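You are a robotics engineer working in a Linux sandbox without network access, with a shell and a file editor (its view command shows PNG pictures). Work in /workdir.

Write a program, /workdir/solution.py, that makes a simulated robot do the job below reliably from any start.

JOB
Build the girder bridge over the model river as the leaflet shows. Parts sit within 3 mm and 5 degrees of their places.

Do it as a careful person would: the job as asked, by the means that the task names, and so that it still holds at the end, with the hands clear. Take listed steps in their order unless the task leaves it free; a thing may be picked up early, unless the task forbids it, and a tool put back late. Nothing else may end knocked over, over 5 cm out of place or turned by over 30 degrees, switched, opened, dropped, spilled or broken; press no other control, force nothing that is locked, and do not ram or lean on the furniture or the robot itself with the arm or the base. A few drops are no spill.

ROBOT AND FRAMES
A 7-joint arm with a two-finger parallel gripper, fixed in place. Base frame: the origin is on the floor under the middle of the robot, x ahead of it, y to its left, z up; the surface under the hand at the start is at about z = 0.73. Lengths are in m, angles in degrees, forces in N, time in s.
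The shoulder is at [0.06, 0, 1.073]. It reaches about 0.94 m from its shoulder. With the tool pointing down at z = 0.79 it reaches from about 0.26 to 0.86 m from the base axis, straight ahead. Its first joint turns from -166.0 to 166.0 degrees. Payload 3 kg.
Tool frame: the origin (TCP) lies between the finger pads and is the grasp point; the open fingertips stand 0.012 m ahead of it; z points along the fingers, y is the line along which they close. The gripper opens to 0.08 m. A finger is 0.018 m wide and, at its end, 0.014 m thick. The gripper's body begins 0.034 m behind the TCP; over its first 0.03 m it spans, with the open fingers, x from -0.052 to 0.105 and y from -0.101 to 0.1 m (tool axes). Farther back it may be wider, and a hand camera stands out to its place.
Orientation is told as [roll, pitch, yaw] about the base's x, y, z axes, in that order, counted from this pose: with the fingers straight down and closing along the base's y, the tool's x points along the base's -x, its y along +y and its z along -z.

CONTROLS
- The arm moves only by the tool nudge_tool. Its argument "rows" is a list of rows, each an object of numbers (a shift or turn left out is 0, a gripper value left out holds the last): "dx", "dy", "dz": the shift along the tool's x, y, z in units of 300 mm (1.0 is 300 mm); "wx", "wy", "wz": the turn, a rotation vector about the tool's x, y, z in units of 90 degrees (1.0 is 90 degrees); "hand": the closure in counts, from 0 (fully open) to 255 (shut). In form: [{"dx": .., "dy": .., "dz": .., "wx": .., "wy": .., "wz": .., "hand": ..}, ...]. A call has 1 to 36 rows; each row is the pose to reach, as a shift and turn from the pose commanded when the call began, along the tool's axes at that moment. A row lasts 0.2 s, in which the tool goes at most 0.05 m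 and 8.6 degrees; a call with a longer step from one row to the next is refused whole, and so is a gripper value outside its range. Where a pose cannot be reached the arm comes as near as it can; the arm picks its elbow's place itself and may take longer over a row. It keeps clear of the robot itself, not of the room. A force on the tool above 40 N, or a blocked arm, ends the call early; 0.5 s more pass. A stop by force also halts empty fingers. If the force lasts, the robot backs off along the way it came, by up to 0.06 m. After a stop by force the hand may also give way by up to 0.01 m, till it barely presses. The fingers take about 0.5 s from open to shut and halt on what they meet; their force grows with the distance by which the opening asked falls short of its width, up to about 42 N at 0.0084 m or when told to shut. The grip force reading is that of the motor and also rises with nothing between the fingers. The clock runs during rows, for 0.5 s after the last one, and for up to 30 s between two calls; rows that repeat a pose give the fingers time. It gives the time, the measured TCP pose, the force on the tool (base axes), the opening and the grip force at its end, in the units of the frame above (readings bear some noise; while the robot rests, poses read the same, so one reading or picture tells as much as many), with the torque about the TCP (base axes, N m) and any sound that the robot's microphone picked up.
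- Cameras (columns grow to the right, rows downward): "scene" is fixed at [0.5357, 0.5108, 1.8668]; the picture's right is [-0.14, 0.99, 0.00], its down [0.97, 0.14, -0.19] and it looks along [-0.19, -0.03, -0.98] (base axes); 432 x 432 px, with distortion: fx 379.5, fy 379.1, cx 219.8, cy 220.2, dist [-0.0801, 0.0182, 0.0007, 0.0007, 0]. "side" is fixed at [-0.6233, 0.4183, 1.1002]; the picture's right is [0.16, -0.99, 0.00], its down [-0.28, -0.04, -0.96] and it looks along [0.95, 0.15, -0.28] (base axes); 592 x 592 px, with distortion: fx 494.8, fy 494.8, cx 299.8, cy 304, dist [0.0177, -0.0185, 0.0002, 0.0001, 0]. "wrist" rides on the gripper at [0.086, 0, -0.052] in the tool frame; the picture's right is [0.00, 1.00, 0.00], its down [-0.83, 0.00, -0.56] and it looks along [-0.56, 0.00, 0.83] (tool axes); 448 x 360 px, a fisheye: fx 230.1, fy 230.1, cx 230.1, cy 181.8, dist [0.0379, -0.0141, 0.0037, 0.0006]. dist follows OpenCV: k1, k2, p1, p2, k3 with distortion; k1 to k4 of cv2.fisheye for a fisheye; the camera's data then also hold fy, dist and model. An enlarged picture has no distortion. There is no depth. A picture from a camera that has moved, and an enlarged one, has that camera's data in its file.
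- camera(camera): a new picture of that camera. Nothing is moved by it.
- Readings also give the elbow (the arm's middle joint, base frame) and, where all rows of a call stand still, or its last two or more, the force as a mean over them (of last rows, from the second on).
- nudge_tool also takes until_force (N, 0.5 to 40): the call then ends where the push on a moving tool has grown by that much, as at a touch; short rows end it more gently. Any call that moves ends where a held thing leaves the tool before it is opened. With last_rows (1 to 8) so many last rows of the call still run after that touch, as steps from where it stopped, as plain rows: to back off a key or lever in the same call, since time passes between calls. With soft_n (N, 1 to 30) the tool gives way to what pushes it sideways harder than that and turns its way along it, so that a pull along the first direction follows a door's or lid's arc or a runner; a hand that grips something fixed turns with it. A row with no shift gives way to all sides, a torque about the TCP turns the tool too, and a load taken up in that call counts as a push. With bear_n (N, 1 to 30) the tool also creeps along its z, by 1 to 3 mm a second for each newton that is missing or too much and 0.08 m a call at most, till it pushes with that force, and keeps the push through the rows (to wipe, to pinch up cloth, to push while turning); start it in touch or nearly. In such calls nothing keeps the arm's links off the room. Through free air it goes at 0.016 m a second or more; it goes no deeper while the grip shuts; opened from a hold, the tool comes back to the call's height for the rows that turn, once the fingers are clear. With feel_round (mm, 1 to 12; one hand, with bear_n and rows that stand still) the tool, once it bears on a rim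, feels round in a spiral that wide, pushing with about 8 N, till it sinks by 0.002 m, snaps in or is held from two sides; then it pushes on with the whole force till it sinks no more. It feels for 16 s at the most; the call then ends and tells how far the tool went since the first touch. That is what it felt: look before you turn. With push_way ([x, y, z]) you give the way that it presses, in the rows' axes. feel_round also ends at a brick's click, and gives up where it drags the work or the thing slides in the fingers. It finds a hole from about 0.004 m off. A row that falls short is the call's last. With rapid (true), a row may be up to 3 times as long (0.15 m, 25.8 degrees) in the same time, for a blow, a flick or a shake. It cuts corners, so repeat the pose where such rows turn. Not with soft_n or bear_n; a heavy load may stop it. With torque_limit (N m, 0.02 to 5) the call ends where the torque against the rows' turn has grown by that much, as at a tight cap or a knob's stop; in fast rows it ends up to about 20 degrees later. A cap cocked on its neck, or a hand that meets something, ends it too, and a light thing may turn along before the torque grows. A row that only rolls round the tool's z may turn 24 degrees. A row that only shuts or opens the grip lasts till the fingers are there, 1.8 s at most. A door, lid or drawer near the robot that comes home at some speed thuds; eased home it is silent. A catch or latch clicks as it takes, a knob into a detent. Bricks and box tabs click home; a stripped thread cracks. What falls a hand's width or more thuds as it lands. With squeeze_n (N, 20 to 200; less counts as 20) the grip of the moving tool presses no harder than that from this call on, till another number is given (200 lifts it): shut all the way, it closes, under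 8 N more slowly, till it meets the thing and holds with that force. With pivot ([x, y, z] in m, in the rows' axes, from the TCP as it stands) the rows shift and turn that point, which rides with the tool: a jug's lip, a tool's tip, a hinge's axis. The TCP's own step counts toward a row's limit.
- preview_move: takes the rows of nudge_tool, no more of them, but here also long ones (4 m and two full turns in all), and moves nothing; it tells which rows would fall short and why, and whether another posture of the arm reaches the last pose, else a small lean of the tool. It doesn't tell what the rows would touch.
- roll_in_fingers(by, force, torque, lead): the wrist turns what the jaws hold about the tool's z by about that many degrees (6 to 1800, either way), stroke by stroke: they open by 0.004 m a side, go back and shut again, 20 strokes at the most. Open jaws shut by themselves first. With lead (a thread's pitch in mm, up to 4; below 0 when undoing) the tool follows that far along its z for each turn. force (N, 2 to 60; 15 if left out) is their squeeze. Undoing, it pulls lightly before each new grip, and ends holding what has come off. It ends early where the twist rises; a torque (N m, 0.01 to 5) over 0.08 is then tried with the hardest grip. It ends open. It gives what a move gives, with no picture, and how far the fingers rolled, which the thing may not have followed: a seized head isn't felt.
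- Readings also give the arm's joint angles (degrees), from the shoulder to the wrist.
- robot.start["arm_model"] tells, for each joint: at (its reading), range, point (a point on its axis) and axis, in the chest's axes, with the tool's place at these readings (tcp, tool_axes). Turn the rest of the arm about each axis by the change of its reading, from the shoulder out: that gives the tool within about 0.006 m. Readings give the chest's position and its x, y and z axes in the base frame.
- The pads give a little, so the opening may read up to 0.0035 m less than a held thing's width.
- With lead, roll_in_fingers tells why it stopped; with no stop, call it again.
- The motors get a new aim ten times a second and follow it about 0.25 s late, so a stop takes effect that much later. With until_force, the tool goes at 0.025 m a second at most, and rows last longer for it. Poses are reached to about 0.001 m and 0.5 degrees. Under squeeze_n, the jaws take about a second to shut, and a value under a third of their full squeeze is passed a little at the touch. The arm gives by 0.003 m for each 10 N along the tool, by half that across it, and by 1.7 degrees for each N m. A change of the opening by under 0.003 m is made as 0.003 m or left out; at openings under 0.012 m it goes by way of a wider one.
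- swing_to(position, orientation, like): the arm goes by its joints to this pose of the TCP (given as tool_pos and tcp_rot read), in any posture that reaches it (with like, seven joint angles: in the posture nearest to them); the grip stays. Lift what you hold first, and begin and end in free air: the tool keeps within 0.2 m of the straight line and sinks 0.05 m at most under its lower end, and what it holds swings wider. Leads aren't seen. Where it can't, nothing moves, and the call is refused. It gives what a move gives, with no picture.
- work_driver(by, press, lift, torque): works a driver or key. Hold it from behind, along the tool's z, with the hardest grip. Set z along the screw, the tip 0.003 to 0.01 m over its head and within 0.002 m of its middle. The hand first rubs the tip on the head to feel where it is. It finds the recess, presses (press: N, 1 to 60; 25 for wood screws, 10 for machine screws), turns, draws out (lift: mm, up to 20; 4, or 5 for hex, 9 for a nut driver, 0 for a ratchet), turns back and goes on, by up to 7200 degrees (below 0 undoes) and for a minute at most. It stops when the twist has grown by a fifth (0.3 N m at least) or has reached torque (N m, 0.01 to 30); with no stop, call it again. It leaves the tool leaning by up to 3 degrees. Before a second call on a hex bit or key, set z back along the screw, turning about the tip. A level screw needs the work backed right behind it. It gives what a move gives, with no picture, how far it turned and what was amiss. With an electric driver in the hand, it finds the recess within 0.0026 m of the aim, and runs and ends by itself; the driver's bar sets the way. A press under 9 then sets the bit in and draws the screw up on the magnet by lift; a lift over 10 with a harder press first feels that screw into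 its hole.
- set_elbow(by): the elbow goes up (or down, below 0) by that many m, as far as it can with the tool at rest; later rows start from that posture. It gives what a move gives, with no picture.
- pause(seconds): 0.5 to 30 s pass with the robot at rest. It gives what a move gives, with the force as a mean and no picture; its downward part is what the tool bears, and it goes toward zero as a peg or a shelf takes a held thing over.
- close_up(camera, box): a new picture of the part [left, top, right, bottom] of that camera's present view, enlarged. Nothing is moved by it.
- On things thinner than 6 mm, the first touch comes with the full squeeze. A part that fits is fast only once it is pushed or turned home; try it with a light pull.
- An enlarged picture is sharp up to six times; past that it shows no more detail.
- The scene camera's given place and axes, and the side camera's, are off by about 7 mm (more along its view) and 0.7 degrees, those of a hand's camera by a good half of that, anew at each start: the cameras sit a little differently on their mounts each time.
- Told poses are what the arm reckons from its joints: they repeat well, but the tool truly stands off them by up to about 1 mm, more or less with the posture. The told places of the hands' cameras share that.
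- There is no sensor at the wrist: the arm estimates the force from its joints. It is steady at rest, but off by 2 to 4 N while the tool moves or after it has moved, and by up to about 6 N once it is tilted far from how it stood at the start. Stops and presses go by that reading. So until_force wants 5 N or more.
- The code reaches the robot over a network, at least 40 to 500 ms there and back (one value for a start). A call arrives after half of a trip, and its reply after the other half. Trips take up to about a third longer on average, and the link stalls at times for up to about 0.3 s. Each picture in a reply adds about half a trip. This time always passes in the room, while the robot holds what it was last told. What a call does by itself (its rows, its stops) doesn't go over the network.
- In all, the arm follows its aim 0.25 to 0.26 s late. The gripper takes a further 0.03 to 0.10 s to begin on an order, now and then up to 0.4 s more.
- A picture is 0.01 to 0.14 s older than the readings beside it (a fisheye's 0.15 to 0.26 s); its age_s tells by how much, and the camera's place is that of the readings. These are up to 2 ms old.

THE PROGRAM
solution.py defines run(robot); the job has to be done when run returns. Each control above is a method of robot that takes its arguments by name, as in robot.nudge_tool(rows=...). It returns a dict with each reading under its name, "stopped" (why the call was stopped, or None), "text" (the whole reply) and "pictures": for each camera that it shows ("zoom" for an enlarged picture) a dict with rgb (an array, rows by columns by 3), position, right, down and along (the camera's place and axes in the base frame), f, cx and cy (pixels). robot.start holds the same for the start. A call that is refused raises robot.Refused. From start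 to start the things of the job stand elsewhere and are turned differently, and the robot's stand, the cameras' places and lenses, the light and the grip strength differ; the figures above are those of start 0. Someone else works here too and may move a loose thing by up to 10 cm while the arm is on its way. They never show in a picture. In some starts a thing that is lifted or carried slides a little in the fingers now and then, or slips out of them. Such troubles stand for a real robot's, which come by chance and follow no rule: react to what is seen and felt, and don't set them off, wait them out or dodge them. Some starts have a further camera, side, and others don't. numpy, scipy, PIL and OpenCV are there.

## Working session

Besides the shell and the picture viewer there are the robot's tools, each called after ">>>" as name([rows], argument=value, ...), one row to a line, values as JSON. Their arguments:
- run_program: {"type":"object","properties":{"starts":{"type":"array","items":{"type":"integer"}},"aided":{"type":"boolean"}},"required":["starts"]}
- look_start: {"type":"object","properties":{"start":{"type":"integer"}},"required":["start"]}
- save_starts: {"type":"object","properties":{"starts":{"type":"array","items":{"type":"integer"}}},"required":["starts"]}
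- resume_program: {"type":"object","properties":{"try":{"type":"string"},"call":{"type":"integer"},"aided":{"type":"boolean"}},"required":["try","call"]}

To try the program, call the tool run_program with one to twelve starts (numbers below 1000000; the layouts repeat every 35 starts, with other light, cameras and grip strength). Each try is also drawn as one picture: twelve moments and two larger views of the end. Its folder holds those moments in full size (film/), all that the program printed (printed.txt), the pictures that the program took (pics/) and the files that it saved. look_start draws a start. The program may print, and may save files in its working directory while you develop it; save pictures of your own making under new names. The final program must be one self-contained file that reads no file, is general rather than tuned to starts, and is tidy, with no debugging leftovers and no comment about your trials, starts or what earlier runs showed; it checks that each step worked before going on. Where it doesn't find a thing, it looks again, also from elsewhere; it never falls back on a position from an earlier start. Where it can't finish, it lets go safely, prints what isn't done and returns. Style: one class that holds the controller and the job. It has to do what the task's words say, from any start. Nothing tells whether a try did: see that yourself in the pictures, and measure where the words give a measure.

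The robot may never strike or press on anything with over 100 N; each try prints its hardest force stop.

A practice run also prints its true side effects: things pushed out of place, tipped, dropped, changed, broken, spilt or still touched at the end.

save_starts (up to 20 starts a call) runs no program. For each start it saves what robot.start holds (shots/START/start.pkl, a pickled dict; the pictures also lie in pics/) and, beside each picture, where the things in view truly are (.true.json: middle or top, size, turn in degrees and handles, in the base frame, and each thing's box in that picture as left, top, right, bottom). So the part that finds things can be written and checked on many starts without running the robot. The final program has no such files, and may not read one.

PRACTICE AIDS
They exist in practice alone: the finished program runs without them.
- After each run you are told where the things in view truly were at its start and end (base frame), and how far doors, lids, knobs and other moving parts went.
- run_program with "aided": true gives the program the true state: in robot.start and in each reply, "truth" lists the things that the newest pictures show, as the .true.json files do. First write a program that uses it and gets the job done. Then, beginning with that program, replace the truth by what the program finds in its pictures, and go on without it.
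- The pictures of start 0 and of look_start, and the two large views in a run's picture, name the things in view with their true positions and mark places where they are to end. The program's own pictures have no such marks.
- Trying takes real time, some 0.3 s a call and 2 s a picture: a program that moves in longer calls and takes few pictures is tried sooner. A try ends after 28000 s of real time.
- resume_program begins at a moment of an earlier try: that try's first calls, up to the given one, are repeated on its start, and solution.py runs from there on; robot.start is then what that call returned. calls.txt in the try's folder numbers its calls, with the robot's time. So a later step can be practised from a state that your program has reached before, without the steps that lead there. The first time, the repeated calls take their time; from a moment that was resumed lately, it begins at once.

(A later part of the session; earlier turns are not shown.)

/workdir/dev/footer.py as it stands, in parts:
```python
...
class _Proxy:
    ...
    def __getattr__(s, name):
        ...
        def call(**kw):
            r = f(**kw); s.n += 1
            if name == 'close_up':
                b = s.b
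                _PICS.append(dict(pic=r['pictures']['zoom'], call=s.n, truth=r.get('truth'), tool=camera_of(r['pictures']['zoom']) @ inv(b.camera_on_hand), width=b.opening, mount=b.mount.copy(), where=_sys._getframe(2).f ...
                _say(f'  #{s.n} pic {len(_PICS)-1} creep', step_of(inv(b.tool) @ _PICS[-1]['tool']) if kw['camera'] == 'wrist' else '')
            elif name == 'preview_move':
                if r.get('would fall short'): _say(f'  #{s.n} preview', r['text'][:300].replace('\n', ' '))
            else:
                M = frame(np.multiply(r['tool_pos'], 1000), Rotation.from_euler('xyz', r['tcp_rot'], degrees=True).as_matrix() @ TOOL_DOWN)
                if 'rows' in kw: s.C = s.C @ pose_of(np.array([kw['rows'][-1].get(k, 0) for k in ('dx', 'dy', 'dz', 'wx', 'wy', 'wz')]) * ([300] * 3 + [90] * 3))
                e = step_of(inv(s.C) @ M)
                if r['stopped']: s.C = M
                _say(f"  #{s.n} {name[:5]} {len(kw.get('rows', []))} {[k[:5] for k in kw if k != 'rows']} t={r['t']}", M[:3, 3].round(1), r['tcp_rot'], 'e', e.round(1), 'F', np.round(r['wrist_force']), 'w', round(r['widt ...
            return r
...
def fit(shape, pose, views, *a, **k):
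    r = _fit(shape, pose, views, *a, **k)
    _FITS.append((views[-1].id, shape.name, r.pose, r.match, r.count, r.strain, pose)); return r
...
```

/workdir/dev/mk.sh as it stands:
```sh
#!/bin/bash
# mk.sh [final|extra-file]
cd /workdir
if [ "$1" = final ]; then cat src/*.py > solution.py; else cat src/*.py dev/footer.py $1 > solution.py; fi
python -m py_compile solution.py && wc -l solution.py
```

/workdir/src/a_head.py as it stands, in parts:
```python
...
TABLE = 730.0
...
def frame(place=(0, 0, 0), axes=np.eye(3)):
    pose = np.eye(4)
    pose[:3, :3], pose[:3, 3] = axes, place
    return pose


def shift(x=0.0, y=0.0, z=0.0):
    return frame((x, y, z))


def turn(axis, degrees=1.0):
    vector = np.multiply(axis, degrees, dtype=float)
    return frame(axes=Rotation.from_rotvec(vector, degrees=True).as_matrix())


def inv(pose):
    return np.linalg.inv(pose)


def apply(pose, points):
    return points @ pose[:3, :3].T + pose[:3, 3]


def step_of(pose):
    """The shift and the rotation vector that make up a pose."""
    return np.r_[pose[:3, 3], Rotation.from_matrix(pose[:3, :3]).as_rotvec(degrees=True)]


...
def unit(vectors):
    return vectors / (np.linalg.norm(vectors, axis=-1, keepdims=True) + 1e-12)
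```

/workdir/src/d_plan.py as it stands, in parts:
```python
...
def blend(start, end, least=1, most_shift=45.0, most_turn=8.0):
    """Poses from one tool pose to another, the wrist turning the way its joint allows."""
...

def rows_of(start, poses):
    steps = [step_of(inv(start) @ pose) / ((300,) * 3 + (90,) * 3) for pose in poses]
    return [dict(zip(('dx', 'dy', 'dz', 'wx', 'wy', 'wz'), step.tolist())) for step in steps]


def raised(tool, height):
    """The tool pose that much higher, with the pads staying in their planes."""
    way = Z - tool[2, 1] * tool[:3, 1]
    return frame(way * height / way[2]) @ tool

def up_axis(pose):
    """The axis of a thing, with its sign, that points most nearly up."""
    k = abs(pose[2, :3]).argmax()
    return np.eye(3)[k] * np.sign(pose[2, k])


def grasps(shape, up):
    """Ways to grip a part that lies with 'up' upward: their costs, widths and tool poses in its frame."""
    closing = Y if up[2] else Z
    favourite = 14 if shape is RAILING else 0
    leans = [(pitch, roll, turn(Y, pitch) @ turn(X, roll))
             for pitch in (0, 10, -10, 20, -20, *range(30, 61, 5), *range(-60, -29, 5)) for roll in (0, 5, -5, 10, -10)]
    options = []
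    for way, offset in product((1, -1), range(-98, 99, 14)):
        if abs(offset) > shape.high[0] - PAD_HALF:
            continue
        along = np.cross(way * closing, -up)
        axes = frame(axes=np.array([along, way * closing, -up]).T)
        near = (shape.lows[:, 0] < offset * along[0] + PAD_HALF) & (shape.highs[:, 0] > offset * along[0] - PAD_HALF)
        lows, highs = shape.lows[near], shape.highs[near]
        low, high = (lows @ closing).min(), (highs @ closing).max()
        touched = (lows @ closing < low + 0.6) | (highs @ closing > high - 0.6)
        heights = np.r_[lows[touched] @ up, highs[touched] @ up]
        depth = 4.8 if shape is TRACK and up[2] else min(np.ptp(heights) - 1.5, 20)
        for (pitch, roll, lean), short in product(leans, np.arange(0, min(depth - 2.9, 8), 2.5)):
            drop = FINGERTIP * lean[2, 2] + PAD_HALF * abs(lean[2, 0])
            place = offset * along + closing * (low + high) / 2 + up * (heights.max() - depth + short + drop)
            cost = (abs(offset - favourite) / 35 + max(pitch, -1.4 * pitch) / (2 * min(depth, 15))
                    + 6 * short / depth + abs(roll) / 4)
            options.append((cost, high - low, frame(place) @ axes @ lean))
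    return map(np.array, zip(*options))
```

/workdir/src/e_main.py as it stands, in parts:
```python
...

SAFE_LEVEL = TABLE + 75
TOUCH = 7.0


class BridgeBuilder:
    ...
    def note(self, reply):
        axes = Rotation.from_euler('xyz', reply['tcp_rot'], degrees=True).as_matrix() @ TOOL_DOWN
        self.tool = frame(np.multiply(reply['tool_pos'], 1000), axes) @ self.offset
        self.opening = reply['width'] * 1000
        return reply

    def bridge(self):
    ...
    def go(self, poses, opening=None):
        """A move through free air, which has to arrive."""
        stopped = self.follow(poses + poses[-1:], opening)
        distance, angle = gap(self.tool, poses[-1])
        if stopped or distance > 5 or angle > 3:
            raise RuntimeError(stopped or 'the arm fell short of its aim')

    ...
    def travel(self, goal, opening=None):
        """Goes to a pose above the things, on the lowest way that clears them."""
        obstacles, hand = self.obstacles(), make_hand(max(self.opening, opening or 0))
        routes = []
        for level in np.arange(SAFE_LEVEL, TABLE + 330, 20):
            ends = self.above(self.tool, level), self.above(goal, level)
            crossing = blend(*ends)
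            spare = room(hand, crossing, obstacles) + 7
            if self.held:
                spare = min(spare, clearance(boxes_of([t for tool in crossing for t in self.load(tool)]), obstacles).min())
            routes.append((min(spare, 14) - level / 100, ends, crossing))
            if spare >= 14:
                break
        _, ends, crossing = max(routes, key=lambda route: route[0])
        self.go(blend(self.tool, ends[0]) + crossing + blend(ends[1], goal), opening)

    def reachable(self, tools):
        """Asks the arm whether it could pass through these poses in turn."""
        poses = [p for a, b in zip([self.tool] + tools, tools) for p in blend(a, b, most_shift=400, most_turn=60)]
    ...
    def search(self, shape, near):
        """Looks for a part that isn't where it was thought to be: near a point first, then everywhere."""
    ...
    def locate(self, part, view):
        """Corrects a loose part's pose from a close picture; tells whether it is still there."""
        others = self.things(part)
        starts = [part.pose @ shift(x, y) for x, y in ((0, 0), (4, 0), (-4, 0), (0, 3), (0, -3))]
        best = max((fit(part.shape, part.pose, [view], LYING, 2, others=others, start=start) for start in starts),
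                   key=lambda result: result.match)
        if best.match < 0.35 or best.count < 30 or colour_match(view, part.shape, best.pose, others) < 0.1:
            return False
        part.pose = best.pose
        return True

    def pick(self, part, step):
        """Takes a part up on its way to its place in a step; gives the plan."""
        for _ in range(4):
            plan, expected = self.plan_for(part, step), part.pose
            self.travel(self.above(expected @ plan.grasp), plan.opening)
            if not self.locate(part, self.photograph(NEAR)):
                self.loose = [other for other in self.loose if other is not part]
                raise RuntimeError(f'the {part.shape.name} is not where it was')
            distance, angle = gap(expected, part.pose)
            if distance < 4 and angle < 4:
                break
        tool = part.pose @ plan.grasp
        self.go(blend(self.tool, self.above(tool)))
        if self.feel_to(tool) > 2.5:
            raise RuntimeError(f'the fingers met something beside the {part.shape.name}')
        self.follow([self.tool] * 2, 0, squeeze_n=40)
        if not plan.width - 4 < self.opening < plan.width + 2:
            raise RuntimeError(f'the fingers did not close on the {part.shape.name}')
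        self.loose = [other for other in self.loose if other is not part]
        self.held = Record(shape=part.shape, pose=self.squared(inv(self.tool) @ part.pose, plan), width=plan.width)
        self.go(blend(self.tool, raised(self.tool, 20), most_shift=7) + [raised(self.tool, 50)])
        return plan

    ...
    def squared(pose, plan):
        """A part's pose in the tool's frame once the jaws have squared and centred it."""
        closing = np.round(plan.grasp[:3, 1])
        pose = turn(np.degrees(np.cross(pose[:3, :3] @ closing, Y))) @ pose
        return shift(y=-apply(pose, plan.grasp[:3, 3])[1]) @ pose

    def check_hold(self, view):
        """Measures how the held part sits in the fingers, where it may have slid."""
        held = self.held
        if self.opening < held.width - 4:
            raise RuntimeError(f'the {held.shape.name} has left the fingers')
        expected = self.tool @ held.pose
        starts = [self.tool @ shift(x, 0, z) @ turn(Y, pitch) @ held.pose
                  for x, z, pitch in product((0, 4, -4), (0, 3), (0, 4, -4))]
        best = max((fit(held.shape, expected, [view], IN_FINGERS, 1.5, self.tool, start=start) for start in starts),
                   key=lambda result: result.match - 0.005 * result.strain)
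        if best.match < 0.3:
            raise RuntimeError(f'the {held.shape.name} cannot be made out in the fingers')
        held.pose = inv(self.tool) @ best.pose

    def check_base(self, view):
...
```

```bash
cd /workdir && grep -n "complete cap" runs/012_start1/log.txt; awk '/complete cap/{f=1} f' runs/012_start1/log.txt | head -30 | cut -c1-260; grep -c preview runs/012_start1/log.txt
```

```text
83:[  205] == complete cap 2
[  205] == complete cap 2
[  206]   plan 2.77 grasp [-28 0 16][180 0 0] open 52.0 direct
[  213]   #52 nudge 15 [] t=85.7 [121.3 570.6 820.1] [-1.6, -3.5, -135.7] e [-0.5 0.2 -1.6 0.2 -0.3 -0.1] F [2 1 0] w 52.2 q3 48 
[  215]   #53 pic 17 creep [0.3 1.1 -0.1 0 -0.2 0]
[  215]   locate cap True [1.6 -0.4 4.1 -0.3 -3.6 -0.2] [142.2 591.9 738.3][0.9 -0.2 43.8] m=0.53 n=339
[  215]   plan 0.10 grasp [0 0 13.5][180 0 0] open 52.0 direct
[  218]   #55 nudge 4 [] t=87.5 [142.4 590.4 817.8] [-1.1, 0.5, -136.3] e [-0.2 0.7 -1.6 0.3 0 0.1] F [1 1 1] w 52.2 q3 45 
[  219]   #56 pic 18 creep [0.2 -0.3 0 -0.1 0.1 -0.1]
[  219]   locate cap True [0.5 0.2 1.1 -0.6 -0.3 0] [142.5 592.4 739.5][0.3 -0.5 43.9] m=0.60 n=346
[  221]   #57 nudge 2 [] t=88.7 [140.9 591.4 816.6] [-0.6, 0.3, -136.2] e [-0.7 0.2 -0.9 0.4 -0.2 0.1] F [0 2 0] w 52.2 q3 45 
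[  228]   #58 nudge 7 ['until'] t=92.1 [142 591.8 753.2] [-0.4, 0.8, -135.8] e [-0.3 0.4 -1.1 0.2 0.2 -0.2] F [2 1 2] w 52.2 q3 38 
[  232]   #59 nudge 2 ['squee'] t=93.3 [142.1 591.8 753.2] [-0.4, 0.6, -136.0] e [-0.2 0.5 -1.1 0.2 0 0] F [0 1 0] w 37.1 q3 39 
[  239]   #60 nudge 5 [] t=95.0 [142.1 591.6 803.6] [-0.4, 0.6, -136.0] e [-0.4 0.5 -1.5 0.2 0 0] F [3 1 0] w 0.0 q3 44 stopped in row 5: the held thing left the tool; the commanded pose is 
[  239] !! go stopped in row 5: the held thing left the tool; the commanded pose is now the measured one []
[  239] == recover  2
[  242]   #61 nudge 2 [] t=96.0 [142.2 591.6 803.7] [-0.4, 0.6, -136.0] e [0.1 0.1 -0.1 0 0 0] F [3 1 0] w 10.1 q3 44 
[  244]   #62 nudge 1 [] t=96.8 [141.8 591.2 817.4] [-0.4, 0.6, -136.0] e [-0.5 0 -0.4 0 0 0] F [2 1 0] w 10.1 q3 45 
[  247]   #63 preview would fall short: row 4, 5, 6, 7 (row 4: joint 7 at its end (1 is at the shoulder); short by 0.066 m and 127.0 degrees; another posture of the arm reaches the last pose)
[  251]   #64 preview would fall short: row 4, 5, 6, 7 (row 4: joint 7 at its end (1 is at the shoulder); short by 0.066 m and 127.0 degrees; another posture of the arm reaches the last pose)
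[  254]   #65 preview would fall short: row 4, 5, 6, 7 (row 4: joint 7 at its end (1 is at the shoulder); short by 0.066 m and 127.0 degrees; another posture of the arm reaches the last pose)
[  256]   #66 preview would fall short: row 4, 5, 6, 7 (row 4: joint 2, 7 at its end (1 is at the shoulder); short by 0.068 m and 129.0 degrees; another posture of the arm reaches the last pose)
[  256] !! plan_for there is no way to grip the cap []
[  256] == recover  2
[  258]   #67 nudge 2 [] t=98.3 [142 591.5 817.3] [-0.4, 0.6, -136.0] e [-0.1 -0.1 -0.3 0 0 0] F [2 1 -1] w 19.9 q3 45 
[  260]   #68 nudge 1 [] t=99.1 [142 591.5 817.3] [-0.4, 0.6, -136.0] e [-0.1 -0.1 -0.3 0 0 0] F [2 1 -1] w 19.9 q3 45 
[  264]   #69 preview would fall short: row 4, 5, 6, 7 (row 4: joint 7 at its end (1 is at the shoulder); short by 0.066 m and 127.0 degrees; another posture of the arm reaches the last pose)
[  267]   #70 preview would fall short: row 4, 5, 6, 7 (row 4: joint 7 at its end (1 is at the shoulder); short by 0.066 m and 127.0 degrees; another posture of the arm reaches the last pose)
[  270]   #71 preview would fall short: row 4, 5, 6, 7 (row 4: joint 7 at its end (1 is at the shoulder); short by 0.066 m and 127.0 degrees; another posture of the arm reaches the last pose)
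[  273]   #72 preview would fall short: row 4, 5, 6, 7 (row 4: joint 2, 7 at its end (1 is at the shoulder); short by 0.068 m and 129.0 degrees; another posture of the arm reaches the last pose)
[  273] !! plan_for there is no way to grip the cap []
28
```

```bash
cd /workdir && awk '/complete girder/{f=1} f' runs/012_start6/log.txt | grep -v " pic " | cut -c9-170 | sed 's/nudge //; s/ q3.*[0-9] $//' | awk 'NR<24 || /complete track/{g=1} /complete girder 5/{g=0} g'
```

```text
== complete girder 4
  plan 0.23 grasp [0 0 30][180 0 180] open 20.0 direct
  #91 11 [] t=145.9 [650.9 296.3 819.1] [-0.3, 0.5, 135.7] e [0.9 1.4 -1.3 0.1 0.2 0.2] F [0 1 -1] w 20.2
  locate girder True [-0.7 0.9 0.6 0.1 -0.2 0] [652.4 297.7 739][-0.2 0 136] m=0.69 n=448
  #93 2 [] t=147.3 [651.5 297.5 817] [-0.3, 0.0, 136.2] e [0.4 0.8 -0.9 0.3 0.2 -0.1] F [0 1 -2] w 20.2
  #94 5 ['until'] t=150.0 [651.7 296.6 769.5] [0.0, 0.0, 135.9] e [0.7 0.4 -1.1 0.2 0.1 -0.1] F [-1 0 1] w 20.2
  #95 2 ['squee'] t=151.3 [651.8 296.7 770] [0.0, 0.0, 135.8] e [0.7 0.3 -1.6 0.2 0.1 0] F [0 1 2] w 5.5
  #96 5 [] t=153.0 [651.3 296.8 819.8] [0.0, 0.0, 135.9] e [0.2 0.7 -1.4 0.2 0.1 -0.1] F [1 1 -1] w 5.5
  #97 15 [] t=156.8 [372.4 420.5 855.3] [-0.1, 0.4, 49.3] e [0.3 -0.3 -0.4 0.1 0.3 -0.1] F [1 -1 0] w 5.5
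  hold [-0.2 1.5 -0.1 0.1 0.1 -0.1] m=0.64 n=204
  base [0.4 0.5 -0.5 0.1 0 0] z=730.4 m=0.52 n=612
  #99 2 ['until'] t=158.5 [372.9 420.6 843.2] [-0.1, -0.5, 49.0] e [-0.4 -0.4 -0.5 0.3 0 0] F [1 -1 0] w 5.5
  hold [-0.8 0 0.5 0 -0.4 0] m=0.66 n=200
  base [-0.1 0.4 0.3 0 0 0] z=730.7 m=0.56 n=587
  #101 1 ['until'] t=159.9 [371.4 419.3 843.6] [-0.1, 0.0, 49.0] e [0.3 -0.3 0.1 0.4 0 0.1] F [1 0 0] w 5.5
  hold [0.8 0 -0.5 0 0.3 0] m=0.67 n=202
  base [0.1 -0.1 -0.2 0 0 -0.1] z=730.5 m=0.55 n=573
  #103 2 [] t=161.4 [372 420.8 841.8] [0.4, -0.5, 49.0] e [0 0.1 -0.3 0 -0.3 0.1] F [0 0 -1] w 5.5
  #104 2 ['until'] t=163.1 [372.4 420.6 828] [-0.1, 0.0, 49.0] e [-0.6 0.1 -1.4 0.1 -0.1 0.1] F [0 1 2] w 5.5 q3 1 stopped in row 2: the force on the tool c
  #105 2 [] t=164.4 [372 420.1 827.8] [-0.1, 0.0, 49.0] e [0.6 0 0.2 0 0 0] F [0 1 2] w 11.5
  #106 5 [] t=166.1 [372.3 420.5 878.2] [-0.1, 0.0, 49.0] e [0.1 -0.1 -0.2 0 0 0] F [0 0 0] w 11.5
  #107 4 [] t=167.7 [342 446.3 898.1] [-0.1, 0.0, 48.9] e [0.5 -0.3 -0.1 0 0 0.1] F [0 0 0] w 11.5
  confirm girder None [0.2 -0.5 1.3 0 0.2 -0.1] [372.8 421.3 796.9][-0.1 0.1 49.1] m=0.71 n=333
== complete track 10
  plan 1.05 grasp [0 0 16.2][180 0 180] open 65.0 direct
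  #202 11 [] t=301.9 [577.3 219.9 818.7] [-0.3, 0.4, 136.2] e [0.4 0.6 -0.2 0 0.1 -0.2] F [0 0 0] w 64.5
  locate track True [0.4 0.9 1.5 -0.2 -0.4 -0.1] [577.3 220.9 739.9][-0.5 -0.3 135.9] m=0.71 n=652
  #204 2 [] t=303.7 [576.4 219.6 817.5] [-0.3, -0.1, 135.6] e [0.4 0.5 -0.4 -0.1 0.2 0.1] F [1 -1 0] w 64.5
  #205 7 ['until'] t=306.9 [576.2 221 755.8] [-0.3, -0.4, 136.0] e [-0.4 0.1 -0.2 -0.2 0.1 0] F [-1 0 0] w 64.5
  #206 2 ['squee'] t=308.2 [576.2 220.5 755.4] [-0.3, -0.4, 136.0] e [-0.1 0.4 0.2 -0.2 0.1 0] F [-1 0 0] w 57.1
  #207 5 [] t=310.0 [576.2 220.4 805.6] [-0.3, -0.4, 136.0] e [0 0.1 0 -0.2 0.1 0] F [0 2 -2] w 57.1
  #208 16 [] t=314.0 [349.9 440.1 872.7] [0.0, -0.4, 49.3] e [0.3 -0.1 0.1 0 -0.1 0] F [1 0 -2] w 57.1
  hold [-3 1.1 1.7 0.2 -0.7 -0.3] m=0.52 n=546
  base [0.6 0.8 -0.2 -0.1 0.1 -0.2] z=731.7 m=0.70 n=211
  #210 1 ['until'] t=315.9 [348.6 440.1 863.1] [0.1, 0.4, 48.8] e [0 0.1 0.4 0.1 -0.2 0.1] F [0 0 -2] w 57.1
  hold [1.1 0.3 -1 0.1 0.4 0.2] m=0.57 n=533
  base [0.1 0.1 0.2 0 -0.1 0] z=731.9 m=0.77 n=270
  #212 1 ['until'] t=317.6 [349.3 440.6 861.9] [0.1, 0.4, 48.7] e [0.4 0.3 0.7 0.2 0.2 0.3] F [0 0 -1] w 57.1
  hold [0.8 0.1 -0.7 -0.1 0.5 0.2] m=0.66 n=534
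  base [0 -0.4 0 0 0 0] z=731.9 m=0.78 n=269
  #214 1 ['until'] t=319.3 [350.2 441.3 862.5] [0.2, -0.8, 49.3] e [0.2 0.6 -0.3 0.2 -0.1 0.1] F [-2 2 -1] w 57.1
  hold [0.1 0 0 0 0.1 0] m=0.65 n=535
  base [0.2 -0.2 -0.2 0 0 0] z=731.8 m=0.78 n=267
  #216 2 [] t=321.1 [350.4 440.5 859.3] [0.3, -0.3, 49.3] e [0.4 0.2 0.2 -0.1 0.1 0] F [-1 2 0] w 57.1
  #217 2 ['until'] t=322.4 [350.2 440.5 847.6] [-0.3, -0.7, 49.3] e [0.8 0 -0.1 0.3 0 -0.2] F [0 2 1] w 57.1
  #218 2 [] t=323.7 [350.2 440.5 847.7] [-0.3, -0.7, 49.3] e [0.8 0 -0.2 0.3 0 -0.2] F [0 2 2] w 64.1
  #219 5 [] t=325.4 [350.5 441 897.1] [-0.3, -0.7, 49.3] e [0.2 0 0.4 0.3 0 -0.2] F [-1 3 0] w 64.1
  #220 4 [] t=326.9 [319.7 466.7 917.3] [-0.2, -0.6, 49.2] e [1 0.1 0.4 0.2 0.1 -0.1] F [-2 -1 0] w 64.1
  confirm track None [-0.6 -0.1 0 -0.1 -0.2 0.1] [350.2 441.4 830.7][-0.2 -0.3 49.3] m=0.70 n=742
== complete railing 11
  plan 0.40 grasp [14 0 30][180 0 0] open 20.0 direct
  #223 15 [] t=331.8 [632.7 258.5 816.2] [-0.3, -0.1, 135.8] e [0.5 0.9 0 0.2 0.2 0.2] F [-1 0 0] w 20.3
  locate railing True [0.7 -1.3 2.6 0.5 -0.7 -0.1] [623.2 267.3 741.5][0.6 -0.7 -44.1] m=0.89 n=268
  #225 2 [] t=333.3 [631.9 257 817.5] [-0.3, 0.4, 136.3] e [0.2 0.4 0 0 -0.1 -0.2] F [1 1 -1] w 20.3
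  #226 5 ['until'] t=335.8 [632.2 256.8 771.8] [-0.7, 0.9, 135.8] e [0.1 0.3 0 0.1 0.1 -0.1] F [-2 -1 0] w 20.3
  #227 2 ['squee'] t=337.1 [632.1 256.7 771.8] [-0.7, 0.9, 135.8] e [0.1 0.4 0 0.1 0.1 -0.1] F [-2 -1 0] w 5.0
  #228 5 [] t=338.9 [631.6 256.2 822.7] [-0.6, 0.9, 135.8] e [0.1 0.6 -0.9 0 0.1 -0.1] F [1 -1 -2] w 5.0
  #229 15 [] t=342.7 [374.9 401.4 893.2] [0.0, 0.2, 49.2] e [0.4 0.1 -0.2 0 0 -0.1] F [-1 0 -2] w 5.0
  hold [-0.4 1.6 0.6 0.1 -1.2 -0.2] m=0.81 n=165
  base [-0.7 0.2 -0.6 0.1 0 0.1] z=731.1 m=0.65 n=1204
  #231 2 ['until'] t=344.8 [375.5 400 875.6] [0.1, 1.4, 48.8] e [0.5 -0.2 0.2 0 0 0] F [-3 2 0] w 5.0
  hold [0 0 0.2 -0.1 0 0] m=0.91 n=129
  base [-0.1 0.1 0.1 0 0 0] z=731.2 m=0.63 n=1072
  #233 2 [] t=346.8 [375.3 400.2 874.4] [0.1, 1.4, 48.9] e [0.5 -0.1 0.4 0 0.1 0] F [-3 2 1] w 5.0
  #234 2 ['until'] t=347.9 [375.6 400.4 863.9] [0.2, 1.0, 48.9] e [0.2 -0.1 -0.3 -0.1 -0.2 0] F [-1 2 3] w 5.0
  #235 2 [] t=349.3 [375.5 400.2 863.9] [0.2, 1.0, 48.9] e [0.4 -0.2 -0.2 -0.1 -0.2 0] F [-1 1 2] w 12.0
  #236 5 [] t=351.0 [375.9 400.6 913.6] [0.1, 1.0, 48.9] e [0 -0.1 0 0 -0.2 0] F [0 0 -1] w 12.0
  #237 4 [] t=352.5 [345.9 426.5 933.3] [0.1, 1.0, 48.9] e [0.3 -0.5 0.3 0 -0.2 0] F [1 0 2] w 12.0
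  confirm railing None [0 -0.2 0.7 0 0 0] [384.2 411.8 831.9][0 -0.1 49.2] m=0.55 n=389
== complete railing 12
  plan 0.21 grasp [14 0 30][180 0 0] open 20.0 direct
  #240 15 [] t=356.9 [191.7 692.1 816.1] [0.2, 0.2, 133.4] e [0.2 0.5 1 0.1 0 0.1] F [0 -1 0] w 20.0
  locate railing True [0.1 -1.6 2.3 -0.1 -0.2 -0.1] [181.4 701 741][-0.2 -0.3 -46.5] m=0.91 n=267
  #242 2 [] t=358.4 [190.5 690.7 817.4] [0.2, 0.2, 133.4] e [0.1 0 0.6 0.2 -0.1 0.1] F [0 -1 -1] w 20.0
  #243 5 ['until'] t=361.0 [189.9 690 770.9] [0.2, 0.2, 133.4] e [0.1 0 0.7 0.2 -0.2 0.1] F [-1 0 0] w 20.0
  #244 2 ['squee'] t=362.3 [190 689.7 770.8] [0.2, 0.2, 133.3] e [0.4 0.1 0.8 0.2 -0.2 0.2] F [0 0 0] w 5.0
  #245 5 [] t=364.1 [190.2 689.8 821.5] [0.5, 0.6, 133.3] e [0.6 0.3 0.1 -0.1 0.2 0.2] F [0 0 0] w 5.0
  #246 15 [] t=367.8 [306.1 459.2 912.8] [-0.1, -0.2, 49.3] e [0.7 -0.2 0.4 0.3 -0.1 0.1] F [0 1 -1] w 5.0
  hold [-0.2 1.7 -0.9 0.1 -1.2 -0.3] m=0.84 n=159
  base [0.6 -0.3 0.7 -0.1 0 0] z=731.9 m=0.60 n=1808
  #248 4 ['until'] t=370.9 [307 459 875] [0.1, 0.9, 48.9] e [0.7 0 0.4 0.3 -0.3 0] F [-1 1 1] w 5.0
  hold [-0.5 -0.1 0.6 0 0.4 0.1] m=0.82 n=137
  base [0 -0.1 0.1 -0.1 -0.1 -0.1] z=732.0 m=0.59 n=1312
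  #250 2 [] t=372.7 [307 458.9 874.1] [0.1, 0.9, 48.8] e [0.9 0 -0.1 0.1 0 0.1] F [-1 1 1] w 5.0
  #251 2 ['until'] t=374.0 [307.5 459.8 862.7] [0.1, 0.2, 48.9] e [0.1 0.2 -0.7 -0.1 -0.4 0.2] F [2 0 2] w 5.0
  #252 2 [] t=375.1 [307.1 459.3 862.2] [0.1, 0.7, 48.9] e [0.8 0.2 -0.2 -0.1 0.1 0.2] F [1 -1 2] w 12.0
  #253 5 [] t=376.8 [307.3 459.6 912.2] [0.1, 0.7, 48.9] e [0.3 0.2 -0.2 -0.1 0.1 0.2] F [0 2 0] w 12.0
  #254 4 [] t=378.3 [277.3 485.5 931.4] [0.1, 0.7, 48.8] e [0.4 -0.1 0.6 -0.1 0.1 0.3] F [1 -1 -1] w 12.0
  confirm railing None [0.4 0 0.4 0 0.1 0.1] [316.8 471.4 832.4][-0.1 0 49.2] m=0.50 n=382
  #256 1 [] t=379.7 [277.3 485.2 962.5] [0.1, 0.7, 48.9] e [0.6 -0.3 0.3 -0.1 0.1 0.2] F [1 0 -1] w 12.0
end
```

View /workdir/runs/012_start6/film.png

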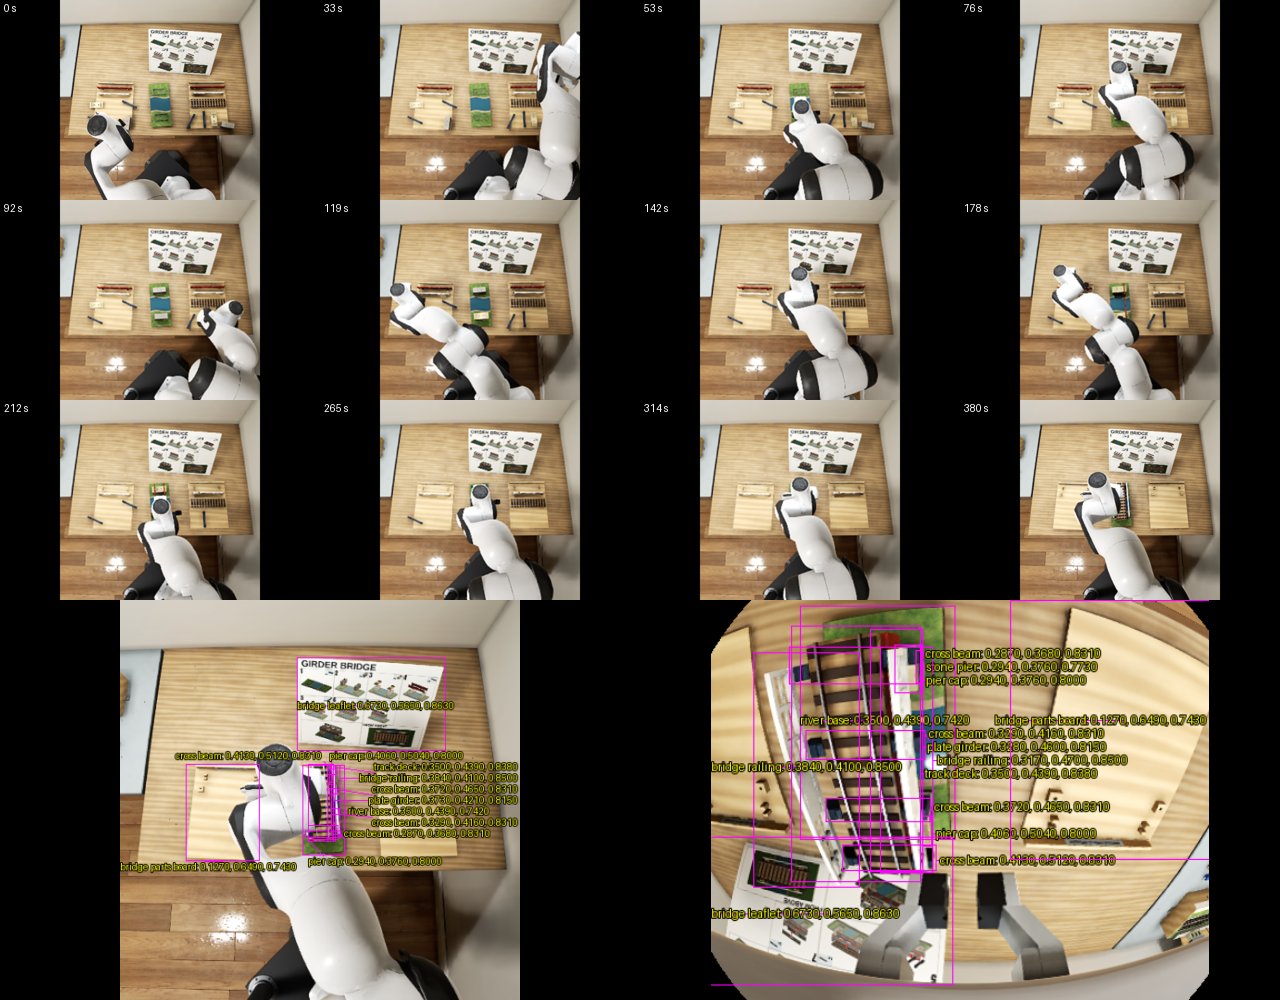

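```bash
cd /workdir && head -18 runs/012_start6/log.txt | cut -c9-150; grep -h "hold" runs/012_start6/log.txt | awk 'NR%2==1' | cut -c9-80 | head -20; python - <<'EOF'
import re,numpy as np
for f in ('012_start6','012_start1'):
    E=[]
    for l in open(f'/workdir/runs/{f}/log.txt'):
        m=re.search(r' e \[([^\]]*)\]',l)
        if m and 'stopped' not in l: E.append([float(v) for v in m.group(1).split()])
    E=np.array(E); print(len(E),E.mean(0).round(2),E.std(0).round(2),np.diff(E,axis=0).std(0).round(2))
EOF
```

```text
  #1 pic 0 creep 
  #2 nudge 11 [] t=4.7 [339.3 433.2 1073.2] [0.2, 8.1, 57.3] e [0.6 -0.5 0 -0.2 0.1 -0.1] F [0 0 0] w 80.0 q3 2 
  #3 pic 1 creep [-0.1 -0.7 0.1 0.1 0 0]
  #4 nudge 10 [] t=8.2 [367.4 440.1 922.9] [-0.1, 6.0, 6.0] e [-0.2 -0.6 -0.1 0 0.1 0.2] F [0 0 0] w 80.0 q3 1 
  #5 pic 2 creep [0.3 0.6 -0.2 0 0.1 -0.1]
  #6 nudge 16 [] t=12.6 [332.6 529.7 899.6] [-0.1, 31.0, 101.8] e [0.3 0 -0.2 0 0.1 -0.1] F [0 2 0] w 80.0 q3 9 
  #7 pic 3 creep [0 -0.6 0 0.1 0 0.1]
  #8 nudge 15 [] t=16.8 [349.8 440.9 923.1] [-0.1, 1.1, -168.4] e [0.1 -0.1 -0.4 0 0.1 -0.2] F [-1 2 0] w 80.0 q3 24 
  #9 pic 4 creep [0.4 -0.6 0.5 0 0 0]
  mount [2 2.9 -1.5 0.2 0.2 -0.3] [349.9 440.6 730.7][0 0 49.2] m=0.71
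  #10 nudge 20 [] t=22.6 [194.8 630.9 1033.2] [-0.3, 18.5, 48.2] e [0.4 -0.9 -0.1 0.2 0.1 0.1] F [0 1 -1] w 80.0 q3 15 
  #11 nudge 5 [] t=24.3 [168.7 664.2 1051.3] [0.5, 20.9, 25.5] e [0.4 -0.6 -0.4 -0.1 -0.1 -0.2] F [-1 0 1] w 80.0 q3 14 
  #12 pic 5 creep [-0.7 1 -0.8 0 0.1 -0.1]
  #13 pic 6 creep [0 -0.1 0 0 0 0]
  #14 nudge 17 [] t=33.2 [614.5 223.7 1050.6] [-0.1, 21.1, 21.6] e [0.2 -0.9 0.1 -0.1 0 0.2] F [-2 -1 -1] w 80.0 q3 -9 
  #15 pic 7 creep [0.1 0.4 0.3 -0.1 0 0]
  #16 pic 8 creep [0.1 0 0 0 0 0]
  loose girder [212.8 731.2 738.7][-0.3 -0.2 133.6] 0.72
  hold [-0.1 1.4 -0.3 0.5 0.3 -0.3] m=0.72 n=151
  hold [-0.2 1.4 -0.5 0.7 0.2 -0.2] m=0.71 n=148
  hold [-0.2 1.5 -0.8 0.4 -0.3 -0.4] m=0.68 n=292
  hold [0 0 0 0.1 0 0] m=0.70 n=292
  hold [0 0 0 -0.1 0 0] m=0.71 n=291
  hold [-0.8 0 0.5 0 -0.4 0] m=0.66 n=200
  hold [0.2 1.5 -0.7 0.1 0.1 -0.2] m=0.63 n=195
  hold [-0.5 1.6 -0.2 0.5 -0.3 -0.1] m=0.78 n=154
  hold [-0.2 1.2 0.2 -0.6 -0.3 -0.2] m=0.78 n=159
  hold [0 0 0 -0.2 0 0] m=0.77 n=160
  hold [0 0 -0.1 0.1 0 0] m=0.77 n=148
  hold [0.1 0 -0.1 0.5 0 0] m=0.76 n=149
  hold [-3 1.1 1.7 0.2 -0.7 -0.3] m=0.52 n=546
  hold [0.8 0.1 -0.7 -0.1 0.5 0.2] m=0.66 n=534
  hold [-0.4 1.6 0.6 0.1 -1.2 -0.2] m=0.81 n=165
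  hold [-0.2 1.7 -0.9 0.1 -1.2 -0.3] m=0.84 n=159
170 [0.32 0.1  0.02 0.06 0.01 0.02] [0.29 0.45 0.56 0.14 0.13 0.14] [0.34 0.45 0.45 0.14 0.14 0.17]
52 [-0.16 -0.07 -0.15  0.01  0.03 -0.01] [0.25 0.28 0.48 0.13 0.12 0.09] [0.29 0.29 0.45 0.13 0.14 0.14]
```

```bash
cd /workdir; tail -1 runs/012_start6/log.txt; tail -1 runs/012_start1/log.txt; ls -la --time-style=full-iso runs/012_start*/log.txt runs/012_start*/solution.py; nproc; cat runs/012_start1/printed.txt | head -3; ls runs/012_start6/film | head -30
```

```text
[ 1151] end
[  352] end
-rw-r--r-- 1 agent agent 16476 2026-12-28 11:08:22.299618229 +0000 runs/012_start1/log.txt
-rw-r--r-- 1 agent agent 59772 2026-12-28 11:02:29.623735578 +0000 runs/012_start1/solution.py
-rw-r--r-- 1 agent agent 34094 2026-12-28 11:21:42.407647473 +0000 runs/012_start6/log.txt
-rw-r--r-- 1 agent agent 59772 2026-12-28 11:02:30.904399812 +0000 runs/012_start6/solution.py
2
Trying again: stopped in row 5: the held thing left the tool; the commanded pose is now the measured one.
Trying again: there is no way to grip the cap.
Trying again: there is no way to grip the cap.
00_0s.png
01_33s.png
02_53s.png
03_76s.png
04_92s.png
05_119s.png
06_142s.png
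07_178s.png
08_212s.png
09_265s.png
10_314s.png
11_380s.png
```

```bash
cd /workdir && python - <<'EOF'
p='src/d_plan.py'; s=open(p).read()
s=s.replace('''def rows_of(start, poses):
    steps = [step_of(inv(start) @ pose) / ((300,) * 3 + (90,) * 3) for pose in poses]
    return [dict(zip(('dx', 'dy', 'dz', 'wx', 'wy', 'wz'), step.tolist())) for step in steps]
''','''def rows_of(start, poses):
    """The poses as rows for the arm, with turns that run on past a half turn."""
    rows, last = [], np.zeros(3)
    for pose in poses:
        place, vector = np.split(step_of(inv(start) @ pose), 2)
        last = min(vector, vector - 360 * unit(vector), key=lambda option: np.linalg.norm(option - last))
        rows.append(dict(zip(('dx', 'dy', 'dz', 'wx', 'wy', 'wz'), np.r_[place / 300, last / 90].tolist())))
    return rows
''')
s=s.replace("depth = 4.8 if","depth = 5.2 if")
open(p,'w').write(s)
p='src/e_main.py'; s=open(p).read()
s=s.replace('''        self.opening = reply['width'] * 1000
''','''        self.opening = reply['width'] * 1000
        self.swivel = abs(reply['joint angles'][2])
''')
s=s.replace('''        self.go(blend(self.tool, ends[0]) + crossing + blend(ends[1], goal), opening)
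''','''        self.go(blend(self.tool, ends[0]) + crossing + blend(ends[1], goal), opening)
        if self.swivel > 25:
            self.note(self.robot.set_elbow(by=0.1))
''')
s=s.replace('''        held.pose = inv(self.tool) @ best.pose
''','''        # The jaws centre what they hold, which shows where their middle truly is.
        aside = shift(y=apply(inv(self.tool) @ best.pose, held.grip)[1])
        self.tool, self.offset = self.tool @ aside, self.offset @ aside
        self.camera_on_hand = inv(aside) @ self.camera_on_hand
        held.pose = inv(self.tool) @ best.pose
''')
s=s.replace("pose=self.squared(inv(self.tool) @ part.pose, plan), width=plan.width)","pose=self.squared(inv(self.tool) @ part.pose, plan), width=plan.width,\n                           grip=plan.grasp[:3, 3])")
s=s.replace('''        part.pose = best.pose
        return True
''','''        part.pose = best.pose
        low = apply(best.pose, part.shape.corners)[:, 2].min()
        for level in (TABLE + 0.4, TABLE + 8.4):
            if abs(low - level) < 3.5 and abs(best.pose[2, :3]).max() > np.cos(np.radians(1.5)):
                lying = shift(z=level - low) @ turn(np.degrees(np.cross(best.pose[:3, :3] @ up_axis(best.pose), Z)))
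        return True
''') if False else s
s=s.replace('''        part.pose = best.pose
        return True
''','''        part.pose = best.pose
        up = up_axis(best.pose)
        height = apply(best.pose, part.shape.corners)[:, 2].mean() - abs(up) @ (part.shape.high - part.shape.middle)
        level = min(TOPS, key=lambda top: abs(top - height))
        if abs(level - height) < 3 and best.pose[2, :3] @ up > np.cos(np.radians(1.5)):
            middle = frame(apply(best.pose, part.shape.middle))
            flat = middle @ shift(z=level - height) @ turn(np.degrees(np.cross(best.pose[:3, :3] @ up, Z))) @ inv(middle)
            part.pose = fit(part.shape, flat @ best.pose, [view], (5, 5, 0.1, 0.1, 0.1, 5), 1.5, others=others).pose
        return True
''')
s=s.replace("SAFE_LEVEL = TABLE + 75\n","SAFE_LEVEL = TABLE + 75\nTOPS = TABLE + np.array([0.4, 8.4, 15.4])\n")
open(p,'w').write(s)
p='dev/footer.py'; s=open(p).read()
s=s.replace("""            elif name == 'preview_move':""","""            elif name == 'preview_move':""")
s=s.replace("if 'rows' in kw: s.C =","if 'rows' not in kw: s.C = M\n                else: s.C =")
open(p,'w').write(s)
EOF
dev/mk.sh
cat > dev/sum.py <<'EOF'
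import sys,glob,re
for d in sorted(glob.glob(f'/workdir/runs/{sys.argv[1]}*'),key=lambda d:int(d.split('start')[-1])):
    L=open(d+'/log.txt').read().split('\n'); cur=''
    print('##',d.split('/')[-1],'layout',int(d.split('start')[-1])%35,L[-2][:8], open(d+'/printed.txt').read().strip().split('\n')[-1][:70])
    n=0
    for i,l in enumerate(L):
        if '== complete' in l: cur=l.split('complete ')[1]
        if '!!' in l or 'Error' in l:
            n+=1
            if n<=int(sys.argv[2] if sys.argv[2:] else 4): print(f'   {i+1} [{cur}]',re.sub(r'np.float64|; the commanded.*one','',l[8:])[:150])
    if n>4: print('   ...',n)
EOF
```

```text
1191 solution.py
```

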